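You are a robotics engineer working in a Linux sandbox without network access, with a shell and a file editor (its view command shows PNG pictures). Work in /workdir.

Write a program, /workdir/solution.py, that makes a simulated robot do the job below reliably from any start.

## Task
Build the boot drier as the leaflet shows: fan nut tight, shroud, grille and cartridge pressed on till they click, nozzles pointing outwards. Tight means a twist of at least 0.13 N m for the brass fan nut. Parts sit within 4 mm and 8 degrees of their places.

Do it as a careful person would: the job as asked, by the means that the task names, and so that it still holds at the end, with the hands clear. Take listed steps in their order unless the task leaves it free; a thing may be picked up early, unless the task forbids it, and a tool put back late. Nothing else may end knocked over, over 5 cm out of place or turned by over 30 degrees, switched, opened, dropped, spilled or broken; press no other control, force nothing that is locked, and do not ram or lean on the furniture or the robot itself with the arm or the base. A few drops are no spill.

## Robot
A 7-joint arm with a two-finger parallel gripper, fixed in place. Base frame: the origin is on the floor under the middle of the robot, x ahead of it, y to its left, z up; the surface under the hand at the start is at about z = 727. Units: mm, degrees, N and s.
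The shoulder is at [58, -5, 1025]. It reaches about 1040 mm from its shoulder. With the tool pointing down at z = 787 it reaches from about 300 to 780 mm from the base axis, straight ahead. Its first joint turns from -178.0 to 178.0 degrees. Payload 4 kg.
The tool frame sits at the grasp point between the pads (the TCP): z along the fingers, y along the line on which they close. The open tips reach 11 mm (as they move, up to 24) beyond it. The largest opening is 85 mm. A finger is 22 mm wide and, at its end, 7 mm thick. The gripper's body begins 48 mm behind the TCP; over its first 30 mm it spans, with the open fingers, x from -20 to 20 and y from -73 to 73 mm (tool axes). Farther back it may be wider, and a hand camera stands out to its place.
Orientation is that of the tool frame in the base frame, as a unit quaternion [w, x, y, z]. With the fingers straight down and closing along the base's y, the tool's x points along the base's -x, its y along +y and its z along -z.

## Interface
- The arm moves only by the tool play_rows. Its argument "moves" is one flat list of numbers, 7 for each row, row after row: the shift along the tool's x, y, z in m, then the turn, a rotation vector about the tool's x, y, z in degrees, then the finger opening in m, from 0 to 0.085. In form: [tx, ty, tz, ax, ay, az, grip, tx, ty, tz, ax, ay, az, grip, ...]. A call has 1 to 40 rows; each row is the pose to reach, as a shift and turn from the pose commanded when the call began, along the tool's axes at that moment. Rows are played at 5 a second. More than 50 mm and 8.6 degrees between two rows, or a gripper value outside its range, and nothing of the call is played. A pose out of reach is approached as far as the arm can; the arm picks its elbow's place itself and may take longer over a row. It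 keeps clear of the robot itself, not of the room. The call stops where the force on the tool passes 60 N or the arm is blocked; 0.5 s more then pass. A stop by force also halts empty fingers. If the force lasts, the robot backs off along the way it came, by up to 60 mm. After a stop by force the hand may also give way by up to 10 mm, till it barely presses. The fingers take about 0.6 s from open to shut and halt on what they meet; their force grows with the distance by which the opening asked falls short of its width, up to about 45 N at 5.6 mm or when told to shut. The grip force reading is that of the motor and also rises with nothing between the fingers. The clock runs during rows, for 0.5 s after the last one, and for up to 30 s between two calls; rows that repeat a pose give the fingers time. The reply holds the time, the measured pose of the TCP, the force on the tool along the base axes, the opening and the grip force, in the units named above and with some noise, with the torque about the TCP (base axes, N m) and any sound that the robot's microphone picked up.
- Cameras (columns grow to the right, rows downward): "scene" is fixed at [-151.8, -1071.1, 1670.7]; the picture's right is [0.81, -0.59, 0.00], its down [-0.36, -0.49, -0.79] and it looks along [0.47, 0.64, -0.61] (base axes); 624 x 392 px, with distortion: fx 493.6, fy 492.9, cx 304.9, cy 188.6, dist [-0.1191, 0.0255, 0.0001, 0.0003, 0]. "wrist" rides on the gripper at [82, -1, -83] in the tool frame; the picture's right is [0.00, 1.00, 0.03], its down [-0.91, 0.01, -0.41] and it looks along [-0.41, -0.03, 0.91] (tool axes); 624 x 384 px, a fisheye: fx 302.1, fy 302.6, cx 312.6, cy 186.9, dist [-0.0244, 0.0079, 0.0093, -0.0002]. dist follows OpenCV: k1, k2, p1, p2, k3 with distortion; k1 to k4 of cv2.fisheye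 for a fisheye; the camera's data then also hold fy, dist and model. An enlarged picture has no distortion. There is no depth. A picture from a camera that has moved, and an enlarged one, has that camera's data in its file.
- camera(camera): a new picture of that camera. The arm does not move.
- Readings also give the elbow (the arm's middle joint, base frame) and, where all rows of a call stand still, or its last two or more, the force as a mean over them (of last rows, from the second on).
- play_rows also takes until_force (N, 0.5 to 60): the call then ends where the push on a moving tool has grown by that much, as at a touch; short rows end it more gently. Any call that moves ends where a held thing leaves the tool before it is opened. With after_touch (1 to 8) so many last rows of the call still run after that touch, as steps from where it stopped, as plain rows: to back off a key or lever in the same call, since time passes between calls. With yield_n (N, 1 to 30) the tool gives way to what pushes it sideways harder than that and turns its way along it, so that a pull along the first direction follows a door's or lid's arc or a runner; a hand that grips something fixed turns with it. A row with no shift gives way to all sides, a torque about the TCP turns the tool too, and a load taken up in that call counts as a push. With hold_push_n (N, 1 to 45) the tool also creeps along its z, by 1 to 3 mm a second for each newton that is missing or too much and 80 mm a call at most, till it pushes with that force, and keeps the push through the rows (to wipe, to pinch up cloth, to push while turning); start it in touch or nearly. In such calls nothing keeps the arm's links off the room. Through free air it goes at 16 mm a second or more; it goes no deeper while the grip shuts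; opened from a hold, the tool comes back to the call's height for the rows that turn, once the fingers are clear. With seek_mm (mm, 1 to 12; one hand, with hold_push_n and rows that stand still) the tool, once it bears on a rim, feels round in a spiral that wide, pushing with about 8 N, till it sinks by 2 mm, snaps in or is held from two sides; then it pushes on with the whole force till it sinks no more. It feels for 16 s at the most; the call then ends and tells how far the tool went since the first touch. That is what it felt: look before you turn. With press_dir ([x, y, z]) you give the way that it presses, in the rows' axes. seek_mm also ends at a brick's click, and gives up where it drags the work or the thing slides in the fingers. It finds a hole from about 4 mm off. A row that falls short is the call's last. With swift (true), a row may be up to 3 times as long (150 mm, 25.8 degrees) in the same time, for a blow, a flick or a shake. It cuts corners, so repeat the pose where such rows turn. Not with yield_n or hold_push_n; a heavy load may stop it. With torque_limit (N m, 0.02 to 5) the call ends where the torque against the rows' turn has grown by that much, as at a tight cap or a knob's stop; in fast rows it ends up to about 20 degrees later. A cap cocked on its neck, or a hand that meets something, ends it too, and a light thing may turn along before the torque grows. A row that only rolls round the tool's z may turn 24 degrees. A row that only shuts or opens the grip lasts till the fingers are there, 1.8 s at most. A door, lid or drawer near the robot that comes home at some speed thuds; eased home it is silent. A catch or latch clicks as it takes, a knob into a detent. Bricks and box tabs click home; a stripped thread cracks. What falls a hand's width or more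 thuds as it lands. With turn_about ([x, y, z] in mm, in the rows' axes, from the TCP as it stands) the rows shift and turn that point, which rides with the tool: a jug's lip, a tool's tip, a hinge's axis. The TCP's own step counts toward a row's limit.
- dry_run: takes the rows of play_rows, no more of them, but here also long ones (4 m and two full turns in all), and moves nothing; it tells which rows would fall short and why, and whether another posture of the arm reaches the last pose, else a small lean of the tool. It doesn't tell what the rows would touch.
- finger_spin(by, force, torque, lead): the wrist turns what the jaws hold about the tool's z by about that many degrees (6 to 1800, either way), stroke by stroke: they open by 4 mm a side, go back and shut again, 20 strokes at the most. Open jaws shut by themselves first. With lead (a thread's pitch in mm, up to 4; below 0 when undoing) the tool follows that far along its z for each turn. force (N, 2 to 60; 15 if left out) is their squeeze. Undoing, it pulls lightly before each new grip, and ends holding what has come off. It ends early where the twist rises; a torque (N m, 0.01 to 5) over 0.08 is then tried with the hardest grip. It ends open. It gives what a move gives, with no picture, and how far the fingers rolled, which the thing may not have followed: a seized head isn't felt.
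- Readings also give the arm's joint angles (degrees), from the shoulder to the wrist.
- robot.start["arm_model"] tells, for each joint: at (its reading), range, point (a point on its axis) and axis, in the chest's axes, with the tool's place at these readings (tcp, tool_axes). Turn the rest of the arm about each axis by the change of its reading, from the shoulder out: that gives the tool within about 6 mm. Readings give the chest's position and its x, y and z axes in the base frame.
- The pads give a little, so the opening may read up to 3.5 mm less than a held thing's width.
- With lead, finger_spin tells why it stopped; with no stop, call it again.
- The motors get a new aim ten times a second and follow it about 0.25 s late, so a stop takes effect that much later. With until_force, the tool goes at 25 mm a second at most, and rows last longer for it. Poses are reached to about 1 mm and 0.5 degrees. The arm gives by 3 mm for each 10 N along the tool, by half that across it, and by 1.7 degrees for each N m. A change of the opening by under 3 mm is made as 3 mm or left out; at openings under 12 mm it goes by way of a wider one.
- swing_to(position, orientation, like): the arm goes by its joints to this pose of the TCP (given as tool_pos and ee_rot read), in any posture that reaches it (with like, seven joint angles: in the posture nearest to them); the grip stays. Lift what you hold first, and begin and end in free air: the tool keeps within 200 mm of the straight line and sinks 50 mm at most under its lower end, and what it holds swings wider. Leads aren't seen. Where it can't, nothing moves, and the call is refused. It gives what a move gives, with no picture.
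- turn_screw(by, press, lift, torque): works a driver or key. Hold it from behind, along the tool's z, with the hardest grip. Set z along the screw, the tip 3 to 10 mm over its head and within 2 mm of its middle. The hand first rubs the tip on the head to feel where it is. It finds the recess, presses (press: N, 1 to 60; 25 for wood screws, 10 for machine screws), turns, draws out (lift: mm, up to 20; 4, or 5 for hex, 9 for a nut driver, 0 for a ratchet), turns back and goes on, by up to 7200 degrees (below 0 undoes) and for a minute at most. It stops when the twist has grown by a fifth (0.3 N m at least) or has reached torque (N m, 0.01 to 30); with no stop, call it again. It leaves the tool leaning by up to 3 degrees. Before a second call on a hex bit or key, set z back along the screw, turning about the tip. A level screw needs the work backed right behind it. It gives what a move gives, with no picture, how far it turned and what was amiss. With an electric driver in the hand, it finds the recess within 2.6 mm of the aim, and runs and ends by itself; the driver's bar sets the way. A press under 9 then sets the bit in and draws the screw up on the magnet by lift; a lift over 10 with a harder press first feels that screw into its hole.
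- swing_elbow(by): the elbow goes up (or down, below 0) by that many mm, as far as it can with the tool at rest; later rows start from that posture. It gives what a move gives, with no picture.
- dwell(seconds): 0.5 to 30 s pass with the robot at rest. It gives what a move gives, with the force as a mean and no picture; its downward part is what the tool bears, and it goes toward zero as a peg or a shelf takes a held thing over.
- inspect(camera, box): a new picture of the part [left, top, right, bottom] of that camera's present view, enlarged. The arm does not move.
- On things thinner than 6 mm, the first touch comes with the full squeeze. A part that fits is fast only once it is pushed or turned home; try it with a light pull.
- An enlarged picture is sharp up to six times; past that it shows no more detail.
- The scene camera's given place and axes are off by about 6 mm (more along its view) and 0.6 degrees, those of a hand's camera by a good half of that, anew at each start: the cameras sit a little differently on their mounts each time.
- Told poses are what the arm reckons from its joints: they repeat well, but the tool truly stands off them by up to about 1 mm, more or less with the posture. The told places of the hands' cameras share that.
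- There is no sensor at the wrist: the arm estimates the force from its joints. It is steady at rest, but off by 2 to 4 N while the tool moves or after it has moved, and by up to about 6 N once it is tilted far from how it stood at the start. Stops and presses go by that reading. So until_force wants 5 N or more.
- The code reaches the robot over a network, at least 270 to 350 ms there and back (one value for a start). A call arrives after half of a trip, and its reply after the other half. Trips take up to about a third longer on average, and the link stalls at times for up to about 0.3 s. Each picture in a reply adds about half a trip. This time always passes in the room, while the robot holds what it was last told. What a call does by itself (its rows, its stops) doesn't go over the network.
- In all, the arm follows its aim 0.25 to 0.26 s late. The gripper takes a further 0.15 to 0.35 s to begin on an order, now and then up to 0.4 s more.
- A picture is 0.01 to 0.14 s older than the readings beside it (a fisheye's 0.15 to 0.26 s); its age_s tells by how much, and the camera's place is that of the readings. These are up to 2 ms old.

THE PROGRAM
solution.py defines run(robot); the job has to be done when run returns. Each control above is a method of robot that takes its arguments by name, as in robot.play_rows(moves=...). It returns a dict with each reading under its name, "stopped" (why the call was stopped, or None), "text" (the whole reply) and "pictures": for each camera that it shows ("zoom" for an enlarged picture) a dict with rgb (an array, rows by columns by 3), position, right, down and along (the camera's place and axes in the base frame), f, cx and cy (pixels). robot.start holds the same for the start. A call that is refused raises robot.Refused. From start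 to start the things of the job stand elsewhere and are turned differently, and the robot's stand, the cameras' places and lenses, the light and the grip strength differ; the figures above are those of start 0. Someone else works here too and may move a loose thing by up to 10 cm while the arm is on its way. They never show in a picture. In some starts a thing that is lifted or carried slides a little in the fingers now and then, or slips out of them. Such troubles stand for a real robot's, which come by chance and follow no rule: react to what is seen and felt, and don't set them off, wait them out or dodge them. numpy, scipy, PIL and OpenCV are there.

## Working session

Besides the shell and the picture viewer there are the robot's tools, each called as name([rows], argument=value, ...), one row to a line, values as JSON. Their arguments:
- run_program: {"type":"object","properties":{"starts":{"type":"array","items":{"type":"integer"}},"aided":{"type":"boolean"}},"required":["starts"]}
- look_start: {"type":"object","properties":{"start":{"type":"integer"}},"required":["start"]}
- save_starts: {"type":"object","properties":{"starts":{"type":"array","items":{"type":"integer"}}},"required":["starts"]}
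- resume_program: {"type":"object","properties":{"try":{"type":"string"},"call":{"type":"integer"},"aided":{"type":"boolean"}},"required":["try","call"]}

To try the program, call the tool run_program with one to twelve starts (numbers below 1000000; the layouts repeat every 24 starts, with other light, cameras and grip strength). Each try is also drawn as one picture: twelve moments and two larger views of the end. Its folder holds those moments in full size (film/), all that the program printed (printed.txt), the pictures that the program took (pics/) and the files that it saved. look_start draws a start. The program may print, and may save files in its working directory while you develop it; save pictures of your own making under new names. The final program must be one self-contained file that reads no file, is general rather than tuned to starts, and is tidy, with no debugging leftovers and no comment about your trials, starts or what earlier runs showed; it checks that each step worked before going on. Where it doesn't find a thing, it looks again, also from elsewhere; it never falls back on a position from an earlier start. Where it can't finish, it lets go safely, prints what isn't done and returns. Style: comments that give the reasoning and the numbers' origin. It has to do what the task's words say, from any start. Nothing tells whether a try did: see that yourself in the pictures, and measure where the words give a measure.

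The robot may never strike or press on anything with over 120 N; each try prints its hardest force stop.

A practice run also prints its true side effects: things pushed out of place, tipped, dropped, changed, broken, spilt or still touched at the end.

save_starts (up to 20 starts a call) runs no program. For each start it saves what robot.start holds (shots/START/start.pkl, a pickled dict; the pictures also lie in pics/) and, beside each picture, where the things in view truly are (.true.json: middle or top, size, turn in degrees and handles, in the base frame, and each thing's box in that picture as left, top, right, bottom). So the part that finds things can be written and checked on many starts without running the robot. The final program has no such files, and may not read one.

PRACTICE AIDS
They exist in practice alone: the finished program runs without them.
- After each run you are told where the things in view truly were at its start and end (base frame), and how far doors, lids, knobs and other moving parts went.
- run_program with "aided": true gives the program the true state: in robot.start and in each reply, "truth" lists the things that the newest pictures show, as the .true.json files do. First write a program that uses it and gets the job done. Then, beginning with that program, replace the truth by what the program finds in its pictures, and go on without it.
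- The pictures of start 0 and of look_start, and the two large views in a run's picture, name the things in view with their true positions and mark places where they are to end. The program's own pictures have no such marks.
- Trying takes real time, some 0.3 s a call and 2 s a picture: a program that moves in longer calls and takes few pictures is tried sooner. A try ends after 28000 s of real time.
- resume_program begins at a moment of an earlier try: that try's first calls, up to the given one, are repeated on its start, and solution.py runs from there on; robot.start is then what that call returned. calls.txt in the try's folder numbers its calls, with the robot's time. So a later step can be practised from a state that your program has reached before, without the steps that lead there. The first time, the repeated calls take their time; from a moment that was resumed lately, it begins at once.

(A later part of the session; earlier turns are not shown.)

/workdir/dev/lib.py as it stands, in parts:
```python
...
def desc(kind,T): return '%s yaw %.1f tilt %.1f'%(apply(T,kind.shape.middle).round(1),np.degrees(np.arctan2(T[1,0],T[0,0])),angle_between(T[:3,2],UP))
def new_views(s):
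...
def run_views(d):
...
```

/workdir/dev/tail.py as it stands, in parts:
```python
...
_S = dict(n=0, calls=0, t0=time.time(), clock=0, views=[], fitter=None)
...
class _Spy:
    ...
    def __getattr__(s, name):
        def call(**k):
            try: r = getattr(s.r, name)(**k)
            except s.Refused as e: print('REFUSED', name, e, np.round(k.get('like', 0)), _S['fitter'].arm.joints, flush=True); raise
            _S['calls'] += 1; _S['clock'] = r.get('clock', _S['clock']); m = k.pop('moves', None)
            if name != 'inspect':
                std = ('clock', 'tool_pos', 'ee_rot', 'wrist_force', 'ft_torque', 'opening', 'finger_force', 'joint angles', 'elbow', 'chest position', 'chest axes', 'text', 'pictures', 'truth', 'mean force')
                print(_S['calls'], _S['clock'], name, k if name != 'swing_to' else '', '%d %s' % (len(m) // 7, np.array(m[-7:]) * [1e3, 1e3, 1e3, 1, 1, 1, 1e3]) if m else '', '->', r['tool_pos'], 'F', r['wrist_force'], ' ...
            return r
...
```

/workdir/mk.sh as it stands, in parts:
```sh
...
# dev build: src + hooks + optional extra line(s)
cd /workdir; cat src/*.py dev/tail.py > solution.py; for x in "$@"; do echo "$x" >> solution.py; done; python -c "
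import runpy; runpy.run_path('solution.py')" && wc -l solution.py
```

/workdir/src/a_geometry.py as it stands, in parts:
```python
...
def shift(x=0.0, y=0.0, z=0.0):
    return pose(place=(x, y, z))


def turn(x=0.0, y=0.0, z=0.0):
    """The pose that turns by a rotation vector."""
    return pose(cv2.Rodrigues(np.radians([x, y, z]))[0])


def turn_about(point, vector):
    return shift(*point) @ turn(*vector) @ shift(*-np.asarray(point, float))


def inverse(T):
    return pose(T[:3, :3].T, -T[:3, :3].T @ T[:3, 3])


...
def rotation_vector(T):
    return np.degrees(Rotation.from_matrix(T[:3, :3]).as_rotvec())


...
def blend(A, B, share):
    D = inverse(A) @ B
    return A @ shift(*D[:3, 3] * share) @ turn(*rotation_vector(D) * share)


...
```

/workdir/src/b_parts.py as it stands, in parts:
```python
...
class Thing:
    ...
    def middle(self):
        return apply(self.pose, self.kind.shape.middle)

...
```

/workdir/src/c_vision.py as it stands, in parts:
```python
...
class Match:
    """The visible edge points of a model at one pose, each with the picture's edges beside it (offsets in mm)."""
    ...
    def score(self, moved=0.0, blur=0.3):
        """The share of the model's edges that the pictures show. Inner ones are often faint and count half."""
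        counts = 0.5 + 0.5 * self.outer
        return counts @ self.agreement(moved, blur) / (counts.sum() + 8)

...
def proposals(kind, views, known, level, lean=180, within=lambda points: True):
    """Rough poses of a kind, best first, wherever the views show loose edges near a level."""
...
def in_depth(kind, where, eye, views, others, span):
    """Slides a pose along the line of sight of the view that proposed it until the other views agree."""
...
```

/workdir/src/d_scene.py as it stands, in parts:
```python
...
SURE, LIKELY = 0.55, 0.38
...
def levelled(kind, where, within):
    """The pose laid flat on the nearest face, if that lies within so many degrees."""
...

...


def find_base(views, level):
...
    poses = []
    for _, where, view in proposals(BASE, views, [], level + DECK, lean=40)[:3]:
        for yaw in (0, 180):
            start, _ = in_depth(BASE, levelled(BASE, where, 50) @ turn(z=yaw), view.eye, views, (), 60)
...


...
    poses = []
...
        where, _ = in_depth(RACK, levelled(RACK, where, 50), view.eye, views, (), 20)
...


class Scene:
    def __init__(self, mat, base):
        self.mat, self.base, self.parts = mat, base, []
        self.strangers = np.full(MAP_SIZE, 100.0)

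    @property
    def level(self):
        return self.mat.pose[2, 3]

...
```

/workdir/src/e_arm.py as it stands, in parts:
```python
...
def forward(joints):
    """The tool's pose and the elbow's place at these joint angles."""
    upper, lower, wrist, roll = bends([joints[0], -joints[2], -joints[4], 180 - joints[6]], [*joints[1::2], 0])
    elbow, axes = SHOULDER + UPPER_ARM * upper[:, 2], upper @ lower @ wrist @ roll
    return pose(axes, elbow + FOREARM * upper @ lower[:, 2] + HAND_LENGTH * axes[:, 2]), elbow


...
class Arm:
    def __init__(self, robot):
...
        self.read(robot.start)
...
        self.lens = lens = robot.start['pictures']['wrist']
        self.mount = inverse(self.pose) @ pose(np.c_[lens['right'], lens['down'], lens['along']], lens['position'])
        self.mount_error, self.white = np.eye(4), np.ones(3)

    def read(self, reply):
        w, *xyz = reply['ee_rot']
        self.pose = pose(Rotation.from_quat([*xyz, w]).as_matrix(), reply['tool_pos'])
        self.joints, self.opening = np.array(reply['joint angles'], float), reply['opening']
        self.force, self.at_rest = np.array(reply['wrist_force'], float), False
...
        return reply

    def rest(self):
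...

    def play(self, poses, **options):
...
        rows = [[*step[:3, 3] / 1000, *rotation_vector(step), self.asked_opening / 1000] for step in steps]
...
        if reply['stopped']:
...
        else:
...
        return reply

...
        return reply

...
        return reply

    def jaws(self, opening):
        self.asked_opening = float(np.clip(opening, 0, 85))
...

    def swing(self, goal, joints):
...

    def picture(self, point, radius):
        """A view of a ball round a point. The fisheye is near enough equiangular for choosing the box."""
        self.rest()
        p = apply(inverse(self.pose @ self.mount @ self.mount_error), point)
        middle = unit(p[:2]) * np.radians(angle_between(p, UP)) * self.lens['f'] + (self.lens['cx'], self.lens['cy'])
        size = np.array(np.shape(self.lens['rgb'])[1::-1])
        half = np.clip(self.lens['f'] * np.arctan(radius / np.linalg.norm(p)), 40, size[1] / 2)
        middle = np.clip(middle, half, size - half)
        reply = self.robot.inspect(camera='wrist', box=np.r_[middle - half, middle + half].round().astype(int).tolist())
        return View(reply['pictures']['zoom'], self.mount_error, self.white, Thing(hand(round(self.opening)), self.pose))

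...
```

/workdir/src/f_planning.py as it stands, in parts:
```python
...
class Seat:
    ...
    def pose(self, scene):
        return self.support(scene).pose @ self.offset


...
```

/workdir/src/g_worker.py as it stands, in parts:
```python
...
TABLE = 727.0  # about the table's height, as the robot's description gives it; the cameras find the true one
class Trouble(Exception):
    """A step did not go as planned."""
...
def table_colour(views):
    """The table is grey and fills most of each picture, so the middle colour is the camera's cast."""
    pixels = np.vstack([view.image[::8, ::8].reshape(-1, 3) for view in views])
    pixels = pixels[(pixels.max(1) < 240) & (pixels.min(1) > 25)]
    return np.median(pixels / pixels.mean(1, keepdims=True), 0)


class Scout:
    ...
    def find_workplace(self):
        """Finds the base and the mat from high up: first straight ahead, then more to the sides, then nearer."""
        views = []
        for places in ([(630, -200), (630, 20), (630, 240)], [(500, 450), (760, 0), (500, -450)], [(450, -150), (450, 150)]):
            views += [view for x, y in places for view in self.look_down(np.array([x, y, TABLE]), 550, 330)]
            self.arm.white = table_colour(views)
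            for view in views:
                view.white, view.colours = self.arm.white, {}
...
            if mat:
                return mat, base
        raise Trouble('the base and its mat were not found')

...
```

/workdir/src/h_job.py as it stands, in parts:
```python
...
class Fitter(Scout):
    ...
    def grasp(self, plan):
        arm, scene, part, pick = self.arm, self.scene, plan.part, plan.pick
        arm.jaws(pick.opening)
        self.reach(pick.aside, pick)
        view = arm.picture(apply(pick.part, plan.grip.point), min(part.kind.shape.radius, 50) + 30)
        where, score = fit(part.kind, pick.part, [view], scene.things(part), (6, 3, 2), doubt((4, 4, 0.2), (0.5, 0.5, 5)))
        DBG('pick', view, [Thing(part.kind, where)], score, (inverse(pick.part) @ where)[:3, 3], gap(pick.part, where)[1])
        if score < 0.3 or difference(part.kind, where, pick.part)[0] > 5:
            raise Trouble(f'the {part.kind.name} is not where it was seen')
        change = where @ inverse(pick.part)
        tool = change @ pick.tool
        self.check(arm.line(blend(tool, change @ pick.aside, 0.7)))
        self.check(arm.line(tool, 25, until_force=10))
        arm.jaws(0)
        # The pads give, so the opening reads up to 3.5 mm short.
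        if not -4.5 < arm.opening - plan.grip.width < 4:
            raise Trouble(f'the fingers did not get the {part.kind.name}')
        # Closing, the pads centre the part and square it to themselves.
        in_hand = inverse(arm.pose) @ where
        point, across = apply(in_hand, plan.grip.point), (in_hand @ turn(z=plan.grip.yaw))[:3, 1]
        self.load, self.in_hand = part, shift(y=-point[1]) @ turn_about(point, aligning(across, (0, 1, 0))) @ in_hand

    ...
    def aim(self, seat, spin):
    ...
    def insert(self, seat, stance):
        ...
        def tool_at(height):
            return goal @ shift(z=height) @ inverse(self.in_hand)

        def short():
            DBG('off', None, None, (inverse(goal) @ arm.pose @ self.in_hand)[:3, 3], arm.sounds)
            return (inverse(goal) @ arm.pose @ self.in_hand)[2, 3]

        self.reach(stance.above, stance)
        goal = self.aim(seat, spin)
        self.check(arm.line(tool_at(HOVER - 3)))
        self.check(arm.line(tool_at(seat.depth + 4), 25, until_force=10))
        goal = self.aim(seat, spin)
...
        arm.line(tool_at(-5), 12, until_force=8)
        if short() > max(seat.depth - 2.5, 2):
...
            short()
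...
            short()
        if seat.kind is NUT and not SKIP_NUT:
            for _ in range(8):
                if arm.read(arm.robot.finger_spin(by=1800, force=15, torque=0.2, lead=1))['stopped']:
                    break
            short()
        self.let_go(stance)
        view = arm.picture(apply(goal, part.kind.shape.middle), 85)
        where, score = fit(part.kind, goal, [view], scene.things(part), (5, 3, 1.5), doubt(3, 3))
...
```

```bash
cd /workdir
python - <<'E'
p='src/e_arm.py'; s=open(p).read()
a=s.index("    def play(self"); b=s.index("    def picture(")
s=s[:a]+'''    def play(self, poses, **options):
        """Plays poses as rows, which count from the pose that was last commanded: the aim."""
        steps = [inverse(self.aim) @ T for T in poses]
        rows = [[*step[:3, 3] / 1000, *rotation_vector(step), self.asked_opening / 1000] for step in steps]
        reply = self.read(self.robot.play_rows(moves=np.round(rows, 6).ravel().tolist(), **options))
        if reply['stopped']:
            # The aim is left on the rows' line, as far along as the tool got.
            way = poses[-1][:3, 3] - self.aim[:3, 3]
            self.aim = blend(self.aim, poses[-1], np.clip((self.pose - self.aim)[:3, 3] @ way / (way @ way + 1e-9), 0, 1))
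        else:
            self.aim = poses[-1]
        return reply

    def line(self, goal, speed=100, **options):
        """Goes straight to a pose at so many mm a second (five rows)."""
        distance, angle = gap(self.aim, goal)
        count = int(np.clip(np.ceil(max(5 * distance / speed, angle / 4)), 1, 40))
        reply = self.play([blend(self.aim, goal, (i + 1) / count) for i in range(count)], **options)
        # In free air the tool is within about 1 mm of the aim. If not, the robot has shifted the aim by itself.
        if (reply['stopped'] or not options) and np.any(np.greater(gap(self.aim, self.pose), (1.8, 1))):
            self.aim = self.pose
        return reply

    def press(self, way, force, seconds=3, **options):
        """Pushes along a direction with a force, and then eases off, which also brings the aim back to the tool."""
        way = (way @ self.aim[:3, :3]).round(4).tolist()
        reply = self.play([self.aim] * round(5 * seconds), hold_push_n=force, press_dir=way, **options)
        self.play([self.aim] * 12, hold_push_n=1, press_dir=way)
        self.aim = self.pose
        return reply

    def jaws(self, opening):
        self.asked_opening = float(np.clip(opening, 0, 85))
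        return self.play([self.aim])

    def swing(self, goal, joints):
        """Goes by the joints. A long swing is cut into pieces, so that the robot can't choose a way of its own."""
        start, count = self.joints, max(1, int(np.ceil(np.abs(joints - self.joints)[:6].max() / 50)))
        for step in range(1, count + 1):
            like = start + (joints - start) * step / count
            stop = goal if step == count else forward(like)[0]
            x, y, z, w = Rotation.from_matrix(stop[:3, :3]).as_quat().tolist()
            reply = self.read(self.robot.swing_to(position=stop[:3, 3].tolist(), orientation=[w, x, y, z], like=like.tolist()))
            self.aim = self.pose if reply['stopped'] else stop
            if reply['stopped']:
                break
        return reply

'''+s[b:]
s=s.replace("""        self.robot, self.asked_opening = robot, 85.0
        self.read(robot.start)
""","""        self.robot, self.asked_opening, self.sounds = robot, 85.0, []
        self.read(robot.start)
        self.aim = self.pose
""")
s=s.replace("""float), False
        return reply
""","""float), False
        if reply.get('heard'):
            self.sounds.append(str(reply['heard']))
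        return reply
""")
open(p,'w').write(s)

p='src/d_scene.py'; s=open(p).read()
a=s.index("def find_base("); b=s.index("class Scene")
s=s[:a]+'''def best_rough(kind, poses, views):
    """The pose that suits views best which may be some mm off, as a thing; None if none does."""
    found = [Thing(kind, where, Match(kind, where, views, (), 8).score(blur=3)) for where in poses]
    return max((thing for thing in found if thing.score > LIKELY), key=lambda thing: thing.score, default=None)


def find_base(views, level):
    """The base, which stands near that level. Only its middle tells its ends apart, so both ways round are tried."""
    poses = []
    for _, where, view in proposals(BASE, views, [], level + DECK, lean=40)[:3]:
        for yaw in (0, 180):
            start, _ = in_depth(BASE, levelled(BASE, where, 50) @ turn(z=yaw), view.eye, views, (), 60)
            poses.append(fit(BASE, start, views, (), (20, 12, 8, 4))[0])
    return best_rough(BASE, poses, views)


def find_mat(views, base):
    """The mat has nearly the table's colour, so it is found by its larger rack, from which it runs under the base."""
    poses = []
    for _, where, view in proposals(RACK, views, [], base.pose[2, 3] + RACK.shape.middle[2], lean=40)[:4]:
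        where, _ = in_depth(RACK, levelled(RACK, where, 50), view.eye, views, (), 20)
        where, _ = fit(RACK, where, views, (), (12, 8, 4), LEVEL)
        where = min((where @ turn_about(RACK.shape.middle, (0, 0, yaw)) for yaw in (0, 180)), key=lambda T: gap(T, base.pose)[0])
        poses.append(fit(MAT, where, views, (), (15, 10, 6), LEVEL)[0])
    return best_rough(MAT, poses, views)


'''+s[b:]
open(p,'w').write(s)

p='src/g_worker.py'; s=open(p).read()
a=s.index("            base = Thing(BASE, *find_base"); b=s.index("        raise Trouble('the base and its mat were not found')")
s=s[:a]+'''            base = find_base(views, TABLE + MAT_HEIGHT)
            mat = base and find_mat(views, base)
            if mat:
                return mat, base
'''+s[b:]
open(p,'w').write(s)
p='src/h_job.py'; s=open(p).read()
s=s.replace("        arm.settle(tool)\n","").replace("< 2:\n            raise Trouble(f'the fingers","< 4:\n            raise Trouble(f'the fingers")
s=s.replace("arm.settle(tool_at(seat.depth + 3))","arm.line(tool_at(seat.depth + 2))")
s=s.replace("""        if seat.clicks:
            arm.line(arm.pose @ shift(*np.multiply(down, 22)), 8, until_force=48)
""","""        if seat.clicks and not arm.sounds:
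            arm.press(down, 45)
""").replace("down = (-goal[:3, 2] @ arm.pose[:3, :3]).round(4).tolist()","down, arm.sounds = -goal[:3, 2], []").replace("arm.play([arm.pose] * 5, hold_push_n=10, seek_mm=3, press_dir=down)","arm.press(down, 10, 1, seek_mm=3)")
s=s.replace("@ self.in_hand)[:3, 3])\n            return","@ self.in_hand)[:3, 3], arm.sounds)\n            return")
open(p,'w').write(s)
p='dev/tail.py'; s=open(p).read()
s=s.replace("if a not in std and b}","if a not in std and b and not a.startswith(('joints allow', 'stopped in'))}").replace("{a: b for a, b","{a: str(b).replace('the force on the tool changed by as much as was asked; the commanded pose now lies on the row\\'s line, as far along as the tool got', 'FORCE') for a, b")
s=s.replace("print('REFUSED', name, e,","print('REFUSED', name, e, np.round(k.get('like', 0)), _S['fitter'].arm.joints,")
open(p,'w').write(s)
E
./mk.sh "SKIP_NUT=True"; cd dev; cat > t4.py <<'E'
from lib import *
def one(vs):
    w=table_colour(vs[:3])
    for v in vs: v.white=w; v.frame=v.told; v.colours={}
    B=find_base(vs[:3],739); M=find_mat(vs[:3],B); F=fit(BASE,B.pose@turn(z=180),vs[:3],(),(8,4))[0]
    print('%.2f %.2f'%(B.score,Match(BASE,F,vs[:3],(),8).score(blur=3)),desc(BASE,B.pose),'%.2f'%M.score,desc(MAT,M.pose))
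for s in (48,51,70): one(run_views('012_start%d'%s))
for s in (25,29,32,34): one(new_views(s)[0]['first'])
E
OMP_NUM_THREADS=1 python t4.py
```

```text
1668 solution.py
0.76 0.62 [ 597.5 -191.9  782.5] yaw -94.5 tilt 1.9 0.65 [ 524.6 -187.3  746.3] yaw -92.6 tilt 0.1
0.71 0.56 [711.9  -2.9 772.6] yaw -73.1 tilt 2.1 0.73 [659.7  -6.4 730.3] yaw -84.1 tilt 0.0
0.78 0.62 [662.4  41.4 796.2] yaw -93.7 tilt 1.4 0.74 [587.6  49.  750.8] yaw -85.5 tilt 0.1
0.76 0.62 [747.  -31.3 787.2] yaw -74.7 tilt 5.7 0.65 [583.8 -38.2 747.4] yaw -88.2 tilt 0.0
0.77 0.64 [719.  -63.6 788.4] yaw -14.1 tilt 1.2 0.69 [617.7 -48.6 746.2] yaw -105.9 tilt 0.0
0.82 0.68 [727.  -27.9 796.2] yaw 76.9 tilt 3.4 0.73 [568.  -25.7 753.1] yaw -94.9 tilt 0.1
0.82 0.68 [ 691.  -129.5  798.9] yaw 158.8 tilt 1.6 0.74 [570.3  -7.8 757.1] yaw -91.5 tilt 0.0
```

run_program(starts=[48,51,70])

```text
start 48: the program ran to its end; ended at 949 s after 437 calls; force stops 0; side effects: none; picture: runs/015_start48/film.png
truly, at the start (base frame, mm): boot drier base middle [602.0, -201.0, 787.0], turned -95.0 degrees; grey drip dish middle [500.0, 166.0, 747.0], turned -141.0 degrees; long white duct middle [759.0, 21.0, 785.0], turned 178.0 degrees; short yellow duct middle [539.0, 346.0, 743.0], turned 97.0 degrees; orange nozzle middle [649.0, -565.0, 756.0], turned -159.0 degrees; grey drip dish middle [516.0, 15.0, 747.0], turned -136.0 degrees; long white duct middle [671.0, 111.0, 797.0], turned 87.0 degrees; short yellow duct middle [609.0, 236.0, 775.0], turned -38.0 degrees; orange nozzle middle [519.0, -508.0, 756.0], turned -138.0 degrees; grey drip dish middle [373.0, 225.0, 746.0], turned -131.0 degrees; long white duct middle [598.0, 45.0, 797.0], turned 87.0 degrees; orange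 nozzle middle [491.0, -465.0, 789.0], turned -93.0 degrees; grey drip dish middle [378.0, 80.0, 747.0], turned 64.0 degrees; long white duct middle [601.0, 115.0, 797.0], turned 87.0 degrees; orange nozzle middle [343.0, -449.0, 756.0], turned 125.0 degrees; black fan rotor middle [409.0, -133.0, 752.0], turned -113.0 degrees
truly, at the end (base frame, mm): boot drier base middle [602.0, -201.0, 787.0], turned -95.0 degrees; grey drip dish middle [638.0, -308.0, 800.0], turned -95.0 degrees; long white duct middle [567.0, -94.0, 851.0], turned 85.0 degrees; short yellow duct middle [539.0, 346.0, 743.0], turned 97.0 degrees; orange nozzle middle [659.0, -561.0, 756.0], turned -152.0 degrees; grey drip dish middle [500.0, 32.0, 747.0], turned -136.0 degrees; long white duct middle [656.0, -101.0, 851.0], turned -95.0 degrees; short yellow duct middle [657.0, -101.0, 925.0], turned 84.0 degrees; orange nozzle middle [519.0, -508.0, 756.0], turned -138.0 degrees; grey drip dish middle [657.0, -101.0, 800.0], turned -95.0 degrees; long white duct middle [548.0, -301.0, 851.0], turned -95.0 degrees; orange nozzle middle [636.0, -331.0, 940.0], turned -95.0 degrees; grey drip dish middle [548.0, -301.0, 800.0], turned 85.0 degrees; long white duct middle [638.0, -309.0, 851.0], turned -95.0 degrees; orange nozzle middle [343.0, -449.0, 756.0], turned 125.0 degrees; black fan rotor middle [630.0, -204.0, 811.0], turned -166.0 degrees

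start 51: the program ran to its end; ended at 325 s after 141 calls; force stops 0; side effects: bd nut was dropped, not set down; picture: runs/015_start51/film.png
truly, at the start (base frame, mm): boot drier base middle [715.0, 0.0, 780.0], turned -73.0 degrees; grey drip dish middle [586.0, 325.0, 740.0], turned 129.0 degrees; long white duct middle [682.0, 191.0, 790.0], turned -109.0 degrees; short yellow duct middle [706.0, 457.0, 756.0], turned 156.0 degrees; orange nozzle middle [886.0, -313.0, 746.0], turned 104.0 degrees; grey drip dish middle [465.0, 78.0, 737.0], turned 56.0 degrees; long white duct middle [622.0, 447.0, 778.0], turned -178.0 degrees; short yellow duct middle [693.0, 243.0, 768.0], turned 96.0 degrees; orange nozzle middle [740.0, -270.0, 783.0], turned -84.0 degrees; grey drip dish middle [450.0, 368.0, 740.0], turned 130.0 degrees; long white duct middle [679.0, 382.0, 790.0], turned 96.0 degrees; orange nozzle middle [652.0, -364.0, 749.0], turned -68.0 degrees; grey drip dish middle [430.0, 199.0, 728.0], turned -80.0 degrees; long white duct middle [686.0, 312.0, 790.0], turned 96.0 degrees; orange nozzle middle [608.0, -277.0, 783.0], turned 116.0 degrees; black fan rotor middle [571.0, 150.0, 745.0], turned 161.0 degrees
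truly, at the end (base frame, mm): boot drier base middle [715.0, 0.0, 780.0], turned -73.0 degrees; grey drip dish middle [586.0, 325.0, 740.0], turned 129.0 degrees; long white duct middle [682.0, 191.0, 790.0], turned -109.0 degrees; short yellow duct middle [706.0, 457.0, 756.0], turned 156.0 degrees; orange nozzle middle [886.0, -313.0, 746.0], turned 104.0 degrees; grey drip dish middle [465.0, 78.0, 737.0], turned 56.0 degrees; long white duct middle [622.0, 447.0, 778.0], turned -178.0 degrees; short yellow duct middle [693.0, 243.0, 768.0], turned 96.0 degrees; orange nozzle middle [740.0, -270.0, 782.0], turned -84.0 degrees; grey drip dish middle [450.0, 368.0, 740.0], turned 130.0 degrees; long white duct middle [679.0, 382.0, 790.0], turned 96.0 degrees; orange nozzle middle [652.0, -364.0, 749.0], turned -68.0 degrees; grey drip dish middle [430.0, 199.0, 728.0], turned -80.0 degrees; long white duct middle [686.0, 312.0, 790.0], turned 96.0 degrees; orange nozzle middle [607.0, -277.0, 783.0], turned 115.0 degrees; black fan rotor middle [742.0, 8.0, 804.0], turned 104.0 degrees

start 70: the program ran to its end; ended at 1071 s after 513 calls; force stops 0; side effects: none; picture: runs/015_start70/film.png
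truly, at the start (base frame, mm): boot drier base middle [667.0, 42.0, 790.0], turned -94.0 degrees; grey drip dish middle [501.0, 456.0, 750.0], turned -150.0 degrees; long white duct middle [676.0, 256.0, 800.0], turned -149.0 degrees; short yellow duct middle [570.0, 382.0, 778.0], turned 151.0 degrees; orange nozzle middle [810.0, -232.0, 755.0], turned 78.0 degrees; grey drip dish middle [551.0, 266.0, 750.0], turned -92.0 degrees; long white duct middle [693.0, 371.0, 800.0], turned 94.0 degrees; short yellow duct middle [618.0, 435.0, 778.0], turned 94.0 degrees; orange nozzle middle [663.0, -217.0, 792.0], turned -86.0 degrees; grey drip dish middle [405.0, 376.0, 750.0], turned -64.0 degrees; long white duct middle [629.0, 296.0, 800.0], turned 94.0 degrees; orange nozzle middle [610.0, -312.0, 759.0], turned -171.0 degrees; grey drip dish middle [445.0, 281.0, 750.0], turned 105.0 degrees; long white duct middle [644.0, 490.0, 800.0], turned -164.0 degrees; orange nozzle middle [458.0, -329.0, 759.0], turned 44.0 degrees; black fan rotor middle [464.0, 185.0, 755.0], turned -136.0 degrees
truly, at the end (base frame, mm): boot drier base middle [668.0, 42.0, 790.0], turned -94.0 degrees; grey drip dish middle [720.0, 143.0, 803.0], turned -94.0 degrees; long white duct middle [706.0, -65.0, 854.0], turned 176.0 degrees; short yellow duct middle [630.0, 149.0, 928.0], turned 175.0 degrees; orange nozzle middle [810.0, -232.0, 755.0], turned 78.0 degrees; grey drip dish middle [616.0, -59.0, 803.0], turned 86.0 degrees; long white duct middle [630.0, 149.0, 854.0], turned 176.0 degrees; short yellow duct middle [719.0, 143.0, 928.0], turned 86.0 degrees; orange nozzle middle [721.0, 165.0, 995.0], turned 86.0 degrees; grey drip dish middle [707.0, -64.0, 803.0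], turned 86.0 degrees; long white duct middle [719.0, 143.0, 854.0], turned 176.0 degrees; orange nozzle middle [610.0, -312.0, 759.0], turned -171.0 degrees; grey drip dish middle [630.0, 149.0, 803.0], turned -94.0 degrees; long white duct middle [616.0, -59.0, 854.0], turned 86.0 degrees; orange nozzle middle [458.0, -329.0, 759.0], turned 44.0 degrees; white air filter middle [696.0, 40.0, 857.0], turned 112.0 degrees
```

```bash
cd /workdir && wc -l src/*.py dev/*.py && cat mk.sh && ls runs | tail -20
```

```text
   236 src/a_geometry.py
   127 src/b_parts.py
   362 src/c_vision.py
   259 src/d_scene.py
   151 src/e_arm.py
   217 src/f_planning.py
   140 src/g_worker.py
   124 src/h_job.py
    10 dev/data.py
    55 dev/lib.py
    26 dev/m1.py
    29 dev/m2.py
    10 dev/m3.py
    21 dev/m4.py
    12 dev/m5.py
    28 dev/m6.py
    23 dev/m7.py
    11 dev/m8.py
    90 dev/meas.py
     9 dev/show.py
    15 dev/t1.py
    18 dev/t2.py
    34 dev/t3.py
     8 dev/t4.py
    17 dev/t5.py
    51 dev/tail.py
   116 dev/x.py
  2199 total
#!/bin/sh
# dev build: src + hooks + optional extra line(s)
cd /workdir; cat src/*.py dev/tail.py > solution.py; for x in "$@"; do echo "$x" >> solution.py; done; python -c "
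import runpy; runpy.run_path('solution.py')" && wc -l solution.py
008_start46
008_start47
009_start0
010_start24
011_start24
011_start25
011_start27
011_start29
011_start31
011_start32
011_start34
011_start46
012_start48
012_start51
012_start70
013_start70
014_start70
015_start48
015_start51
015_start70
```

```bash
cd /workdir && cat src/a_geometry.py src/b_parts.py
```

```text
import collections
import functools
import itertools

import cv2
import numpy as np
from scipy import ndimage, sparse
from scipy.spatial.transform import Rotation

# ---------------------------------------------------------------------------
# Geometry. Lengths are in mm, angles in degrees, poses are 4 x 4 matrices.
# ---------------------------------------------------------------------------

UP = np.array([0.0, 0.0, 1.0])


def length(v):
    return np.sqrt(np.einsum('...i,...i', v, v))


def unit(v):
    v = np.asarray(v, float)
    return v / np.maximum(length(v), 1e-9)[..., None]


def pose(axes=np.eye(3), place=(0, 0, 0)):
    T = np.eye(4)
    T[:3, :3], T[:3, 3] = axes, place
    return T


def shift(x=0.0, y=0.0, z=0.0):
    return pose(place=(x, y, z))


def turn(x=0.0, y=0.0, z=0.0):
    """The pose that turns by a rotation vector."""
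    return pose(cv2.Rodrigues(np.radians([x, y, z]))[0])


def turn_about(point, vector):
    return shift(*point) @ turn(*vector) @ shift(*-np.asarray(point, float))


def inverse(T):
    return pose(T[:3, :3].T, -T[:3, :3].T @ T[:3, 3])


def apply(T, points):
    return np.asarray(points, float) @ T[:3, :3].T + T[:3, 3]


def rotation_vector(T):
    return np.degrees(Rotation.from_matrix(T[:3, :3]).as_rotvec())


def angle_between(a, b):
    return np.degrees(np.arccos(np.clip(np.sum(unit(a) * unit(b), -1), -1, 1)))


def gap(A, B):
    """Distance and angle between two poses."""
    cosine = (np.trace(A[:3, :3].T @ B[:3, :3]) - 1) / 2
    return np.linalg.norm(A[:3, 3] - B[:3, 3]), np.degrees(np.arccos(np.clip(cosine, -1, 1)))


def aligning(a, b):
    """The shortest rotation vector that takes direction a to direction b."""
    return unit(np.cross(a, b)) * angle_between(a, b)


def blend(A, B, share):
    D = inverse(A) @ B
    return A @ shift(*D[:3, 3] * share) @ turn(*rotation_vector(D) * share)


def polygon(half, corner, count):
    """A closed line round a rectangle with rounded corners, with so many points on each corner."""
    angles = np.radians(np.linspace(0, 90, count))
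    arcs = [np.multiply(sign, np.subtract(half, corner))
            + corner * np.c_[np.cos(angles + k * np.pi / 2), np.sin(angles + k * np.pi / 2)]
            for k, sign in enumerate(((1, 1), (-1, 1), (-1, -1), (1, -1)))]
    return np.vstack(arcs + [arcs[0][:1]])


def outline(half, corner, step):
    """Evenly spaced points and their tangents on that line."""
    line = polygon(half, corner, 31)
    run = np.r_[0, np.cumsum(np.linalg.norm(np.diff(line, axis=0), axis=1))]
    count = 4 * max(3, round(run[-1] / step / 4))

    def at(s):
        s = s % run[-1]
        return np.c_[np.interp(s, run, line[:, 0]), np.interp(s, run, line[:, 1]), np.zeros(len(s))]

    s = (np.arange(count) + 0.5) * run[-1] / count
    return at(s), unit(at(s + 0.3) - at(s - 0.3))


def spaced(low, high, step):
    count = max(1, round((high - low) / step))
    return low + (np.arange(count) + 0.5) * (high - low) / count


class Solid:
    """A prism along z whose section is a rectangle with rounded corners (at most a circle).

    It may have a bore of the same kind right through it. A soft one has all its edges rounded.
    `rims` names the edges that show in a picture: T and B are the outer ones at the top and the
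    bottom, t and b those of the bore, S is the outline of the sides.
    """

    def __init__(self, size, low, high, corner=0.0, bore=0.0, bore_corner=0.0, rims='TBStb',
                 frame=np.eye(4), soft=False):
        self.half = np.r_[np.broadcast_to(size, 2), high - low] / 2
        self.corner, self.bore, self.bore_corner = corner, np.broadcast_to(bore, 2) / 2, bore_corner
        self.hollow = self.bore.any()
        self.rims, self.soft = rims, soft
        self.frame = frame @ shift(z=(low + high) / 2)
        self.into, self.radius = inverse(self.frame), np.linalg.norm(self.half)

    def own_distance(self, p):
        """Signed distance to the surface, for points in the solid's own frame."""
        def beyond(u, v):
            return np.hypot(np.maximum(u, 0), np.maximum(v, 0)) + np.minimum(np.maximum(u, v), 0)

        x, y, z = np.abs(p[..., 0]), np.abs(p[..., 1]), np.abs(p[..., 2])
        core = beyond(x - self.half[0] + self.corner, y - self.half[1] + self.corner)
        if self.soft:
            return beyond(core, z - self.half[2] + self.corner) - self.corner
        side = core - self.corner
        if self.hollow:
            inner = self.bore - self.bore_corner
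            side = np.maximum(side, self.bore_corner - beyond(x - inner[0], y - inner[1]))
        return beyond(side, z - self.half[2])

    def hides(self, points, eye, depth):
        """Which lines of sight from the points to the eye run more than `depth` into the solid."""
        p, eye = apply(self.into, points), apply(self.into, eye)
        way = unit(eye - p) + 1e-9
        half = self.half - depth
        a, b = (-half - p) / way, (half - p) / way
        enter = np.maximum(np.minimum(a, b).max(1), 0)
        leave = np.minimum(np.maximum(a, b).min(1), np.linalg.norm(eye - p, axis=1))
        hidden = leave > enter
        if hidden.any() and (self.corner or self.hollow):
            i = np.flatnonzero(hidden)
            s = enter[i, None] + (leave - enter)[i, None] * spaced(0, 1, 1 / (32 if self.hollow else 10))
            hidden[i] = self.own_distance(p[i, None] + s[..., None] * way[i, None]).min(1) < -depth
        return hidden

    def edges(self, step):
        """Rows of point, tangent and radius: a rounded edge shows that far beside its axis."""
        rows = []
        for letter in '' if self.soft else self.rims.replace('S', ''):
            if letter in 'TB':
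                p, t = outline(self.half[:2], self.corner, step)
            elif self.hollow:
                p, t = outline(self.bore, self.bore_corner, step)
            else:
                continue
            p[:, 2] = self.half[2] if letter in 'Tt' else -self.half[2]
            rows.append(np.c_[p, t, np.zeros(len(p))])
        core = self.half - self.corner * np.array([1, 1, self.soft])
        for axis in ((0, 1, 2) if self.soft else (2,)) if 'S' in self.rims else ():
            ends = [{-c, c} for c in core.round(6)]
            ends[axis] = spaced(-core[axis], core[axis], step)
            for sign in (1, -1) if self.corner else (1,):
                rows.append([[*p, *np.eye(3)[axis] * sign, self.corner] for p in itertools.product(*ends)])
        rows = np.vstack(rows) if rows else np.zeros((0, 7))
        return np.c_[apply(self.frame, rows[:, :3]), rows[:, 3:6] @ self.frame[:3, :3].T, rows[:, 6]]

    def hull(self):
        """The corners of a convex body that is nowhere more than 0.2 mm smaller than the solid."""
        count, rings = int(1.5 + 1.5 * np.sqrt(self.corner)), []
        for angle in np.linspace(0, np.pi / 2, count) if self.soft else [0]:
            inward, downward = self.corner * (1 - np.cos(angle)), self.soft * self.corner * (1 - np.sin(angle))
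            ring = polygon(self.half[:2] - inward, self.corner - inward, count)[:-1]
            rings += [np.c_[ring, np.full(len(ring), sign * (self.half[2] - downward))] for sign in (1, -1)]
        return apply(self.frame, np.vstack(rings))

    def skin(self, step):
        """Points on the outer surface."""
        ring = outline(self.half[:2], self.corner, step)[0]
        levels = np.linspace(-1, 1, int(2 * self.half[2] / step) + 2) * self.half[2]
        face = np.array(list(itertools.product(spaced(-self.half[0], self.half[0], step),
                                               spaced(-self.half[1], self.half[1], step), levels[[0, -1]])))
        p = np.vstack([ring + z * UP for z in levels] + [face[self.own_distance(face) < 0.01]])
        if self.soft:
            core = np.clip(p, self.corner - self.half, self.half - self.corner)
            p = core + self.corner * unit(p - core)
        return apply(self.frame, p)


def cylinder(diameter, low, high, bore=0.0, **more):
    return Solid(diameter, low, high, diameter / 2, bore, bore / 2, **more)


class Shape:
    """A rigid union of solids."""

    def __init__(self, solids, step=3.0):
        self.solids = solids
        self.edges = np.vstack([s.edges(step) for s in solids])
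        self.hulls = [s.hull() for s in solids]
        self.balls = np.array([[*s.frame[:3, 3], s.radius] for s in solids])
        skin = np.vstack([s.skin(2 * step) for s in solids])
        self.skin = skin[self.distance(skin) > -0.3]
        self.bounds = self.skin.min(0), self.skin.max(0)
        self.middle = np.mean(self.bounds, 0)
        self.corners = np.vstack(self.hulls)
        self.radius = np.linalg.norm(self.skin - self.middle, axis=1).max()

    def distance(self, points):
        return np.min([s.own_distance(apply(s.into, points)) for s in self.solids], 0)

    def hides(self, points, eye, depth=0.3):
        to_balls, hidden = self.balls[:, :3] - eye, np.zeros(len(points), bool)
        passes = np.sum(to_balls ** 2, 1) - (unit(points - eye) @ to_balls.T) ** 2 < self.balls[:, 3] ** 2
        for solid, near in zip(self.solids, passes.T):
            near = near & ~hidden
            if solid.half.min() > depth and near.any():
                hidden[near] = solid.hides(points[near], eye, depth)
        return hidden

    def contour(self, eye):
        """Points and tangents of the edges that an eye sees, all in the shape's frame."""
        p, t, radius = self.edges[:, :3], self.edges[:, 3:6], self.edges[:, 6:]
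        sight = eye - p
        sight -= t * np.sum(sight * t, 1, keepdims=True)
        across = np.linalg.norm(sight, axis=1, keepdims=True)
        sine = np.minimum(radius / np.maximum(across, 1e-6), 1)
        p = p + radius * (np.cross(t, unit(sight)) * np.sqrt(1 - sine ** 2) + unit(sight) * sine)
        # An edge that is seen nearly end on has no direction in the picture.
        seen = (np.linalg.norm(np.cross(t, unit(eye - p)), axis=1) > 0.15) & ~self.hides(p, eye)
        return p[seen], t[seen]


# ---------------------------------------------------------------------------
# The kit and the hand. All sizes were measured in enlarged pictures. A part's
# frame has its origin in the middle of its foot, with z up as it is built in.
# ---------------------------------------------------------------------------

ROUND = 0  # a symmetry: any turn about z


class Kind:
    """A sort of thing. `marks` are the sharp edges by which it is measured, `folds` its symmetry."""

    def __init__(self, name, solids, colour, folds, count=1, marks=None, step=3.0):
        self.name, self.colour, self.folds, self.count = name, colour, folds, count
        self.shape = Shape(solids, step)
        self.marks = Shape(marks, step) if marks else self.shape
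        self.height = self.shape.bounds[1][2]


class Thing:
    def __init__(self, kind, where, score=0.0):
        self.kind, self.pose, self.score, self.built_in = kind, where, score, False

    @property
    def middle(self):
        return apply(self.pose, self.kind.shape.middle)

    @property
    def skin(self):
        return apply(self.pose, self.kind.shape.skin)

    def distance(self, points):
        return self.kind.shape.distance(apply(inverse(self.pose), points))


SOCKETS = [shift(x, y) for x in (-104, 104) for y in (-45, 45)]
SHAFT, WELL = shift(0, 28), shift(0, -52)
DECK, SOCKET_TOP, SPIGOT = 53.0, 74.0, 20.0


def base_solids(rims):
    return [Solid((310, 170), 0, DECK, 16, rims=rims),
            *(Solid(38, DECK, SOCKET_TOP, 4, 26.2, 1, 'TtB', place) for place in SOCKETS),
            cylinder(66, DECK, 60, 60.2, rims='Tt', frame=SHAFT),
            cylinder(30, DECK, 64, 21.4, rims='Tt', frame=WELL),
            cylinder(47, DECK, DECK + 0.3, rims=rims[:1], frame=SHAFT),
            cylinder(18, DECK, 59, rims='T', frame=SHAFT),
            cylinder(8, 59, 85, rims='S', frame=SHAFT),
            cylinder(6, 85, 96, rims='TS', frame=SHAFT)]


def duct_solids(height, rims='TBSt'):
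    return [Solid(25.4, 0, SPIGOT, 2, 19.8, 0.5, 'BSb'), Solid(32, SPIGOT, height, 3, 26.2, 1, rims)]


SNOUT = shift(z=52.4) @ turn(y=55)
BASE = Kind('base', base_solids('TBS'), 'blue', 1, marks=base_solids(''))
ROTOR = Kind('fan rotor', [cylinder(48, 0, 14, rims='TBS'), cylinder(18, 14, 26, 8.6, rims='TSt')], 'dark', ROUND, step=2)
NUT = Kind('fan nut', [cylinder(20, 0, 12.5, 7.6)], 'yellow', ROUND, step=1.2)
SHROUD = Kind('shroud', [cylinder(58, 0, 68.5, 52.9), cylinder(53, 45, 47.5, 43.8, rims='t')], 'green', ROUND)
FILTER = Kind('filter', [cylinder(50.7, 0, 9), cylinder(14, 9, 23)], 'light', ROUND, step=2)
CARTRIDGE = Kind('cartridge', [cylinder(17, 0, 2, rims='B'), cylinder(19.4, 1.2, 10, rims='BS'), cylinder(26, 10, 32),
                               cylinder(22, 32, 34, rims='T')], 'purple', ROUND, step=1.5)
GRILLE = Kind('grille', [cylinder(51, 0, 6, rims='BS'), cylinder(58, 6, 20), cylinder(52, 20, 23, 44, rims='Tt'),
                         cylinder(12, 20, 23, rims='T')], 'grey', ROUND)
DISH = Kind('drip dish', [Solid((84, 58), 0, 16, 6, (78, 52), 3, 'TBSt'), Solid((78, 52), 0, 3, 3, 39.4, 1, 'b'),
                          Solid(44.6, 3, 10, 3, 39.4, 1, 'Tt')], 'grey', 2, 4)
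LONG = Kind('long duct', duct_solids(116), 'grey', 4, 4)
SHORT = Kind('short duct', duct_solids(72), 'yellow', 4, 2)
NOZZLE = Kind('nozzle', duct_solids(50, 'TBS') + [Solid((25, 34), -15.3, 68.7, 9, frame=SNOUT, soft=True)], 'orange', 1, 4,
              step=2)
PEGS = (LONG, SHORT, NOZZLE)  # these have the square spigot
# In the order of search: once the boldly coloured parts are known, their edges mislead no more.
PARTS = (SHROUD, SHORT, NOZZLE, CARTRIDGE, NUT, GRILLE, DISH, LONG, FILTER, ROTOR)


# The mat carries three wooden racks. Its frame lies in its top face, 12 mm over the table.
MAT_SIZE, MAT_HEIGHT = (884, 349), 12.0
DUCT_RACK, NOZZLE_RACK = shift(-312.5, 90), shift(247.5, 12.5)
DUCT_HOLES = [DUCT_RACK @ shift(x, y) for x in (-70, 0, 70) for y in (-35, 35)]
NOZZLE_HOLES = [NOZZLE_RACK @ shift(y=y) for y in (-112.5, -37.5, 37.5, 112.5)]
RACK_HOLES = DUCT_HOLES + NOZZLE_HOLES


def rack_solids(size, height, place, holes):
    return [Solid(size, 0, height, 3, rims='TB', frame=place),
            *(Solid(26.2, height - 0.1, height, 1, rims='T', frame=hole) for hole in holes)]


RACK = Kind('duct rack', rack_solids((186.6, 116.6), 14, DUCT_RACK, DUCT_HOLES), 'wood', 2)
MAT = Kind('mat', [Solid(MAT_SIZE, -MAT_HEIGHT, 0, 11, rims='T'), *RACK.shape.solids,
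                   *rack_solids((46.6, 271.6), 18, NOZZLE_RACK, NOZZLE_HOLES),
                   Solid(41, 0, 10, 3, 20.4, 10.2, 'TBt', shift(387.5, -25))], None, 1, step=5)


def finger_reach(opening):
    """How far the tips lie beyond the TCP: they swing on 57 mm links, from 11 mm (open) to 24 mm."""
    return min(np.sqrt(57.15 ** 2 - (opening / 2 - 4.9) ** 2) - 32, 24.5)


class Hand(Kind):
    """The gripper at an opening, with its cameras and the last link of the arm, in the tool frame."""

    BODY = [Solid((44, 56), -85, -48, 8), Solid((76, 86), -110, -72, 30), cylinder(80, -190, -105),
            cylinder(94, -350, -190), Solid((28, 34), -121, -82, frame=shift(-42)),
            Solid((44, 44), -116, -80, 5, frame=shift(85)), Solid((50, 24), -128, -100, frame=shift(52)),
            Solid((50, 90), -168, -136, 8, frame=shift(54))]

    def __init__(self, opening):
        y, tip, tips, links = opening / 2, finger_reach(opening), [], []
        for side in (np.eye(4), turn(z=180)):
            tips += [Solid((22, 7), tip - 38, tip, frame=side @ shift(y=y + 3.5)),
                     Solid((20, 8), tip - 48, tip - 6, frame=side @ shift(y=y + 9))]
            links += [self.link(side, (y + 7, tip - 44), (13, -79), 38),
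                      self.link(side, (y + 20, tip - 50), (57 + opening / 12, -65 - 0.3 * opening), 28)]
        super().__init__('hand', self.BODY + tips + links, 'grey', 1, marks=tips + links, step=8)
        self.tips, self.bulk = Shape(tips), Shape(self.BODY + links, 8)

    @staticmethod
    def link(side, a, b, width):
        way = np.subtract(b, a)
        frame = shift(0, *np.add(a, b) / 2) @ turn(x=np.degrees(np.arctan2(way[1], way[0]))) @ turn(y=90)
        return Solid((13, np.linalg.norm(way) + 13), -width / 2, width / 2, 6.5, frame=side @ frame)


hand = functools.lru_cache(None)(Hand)
```

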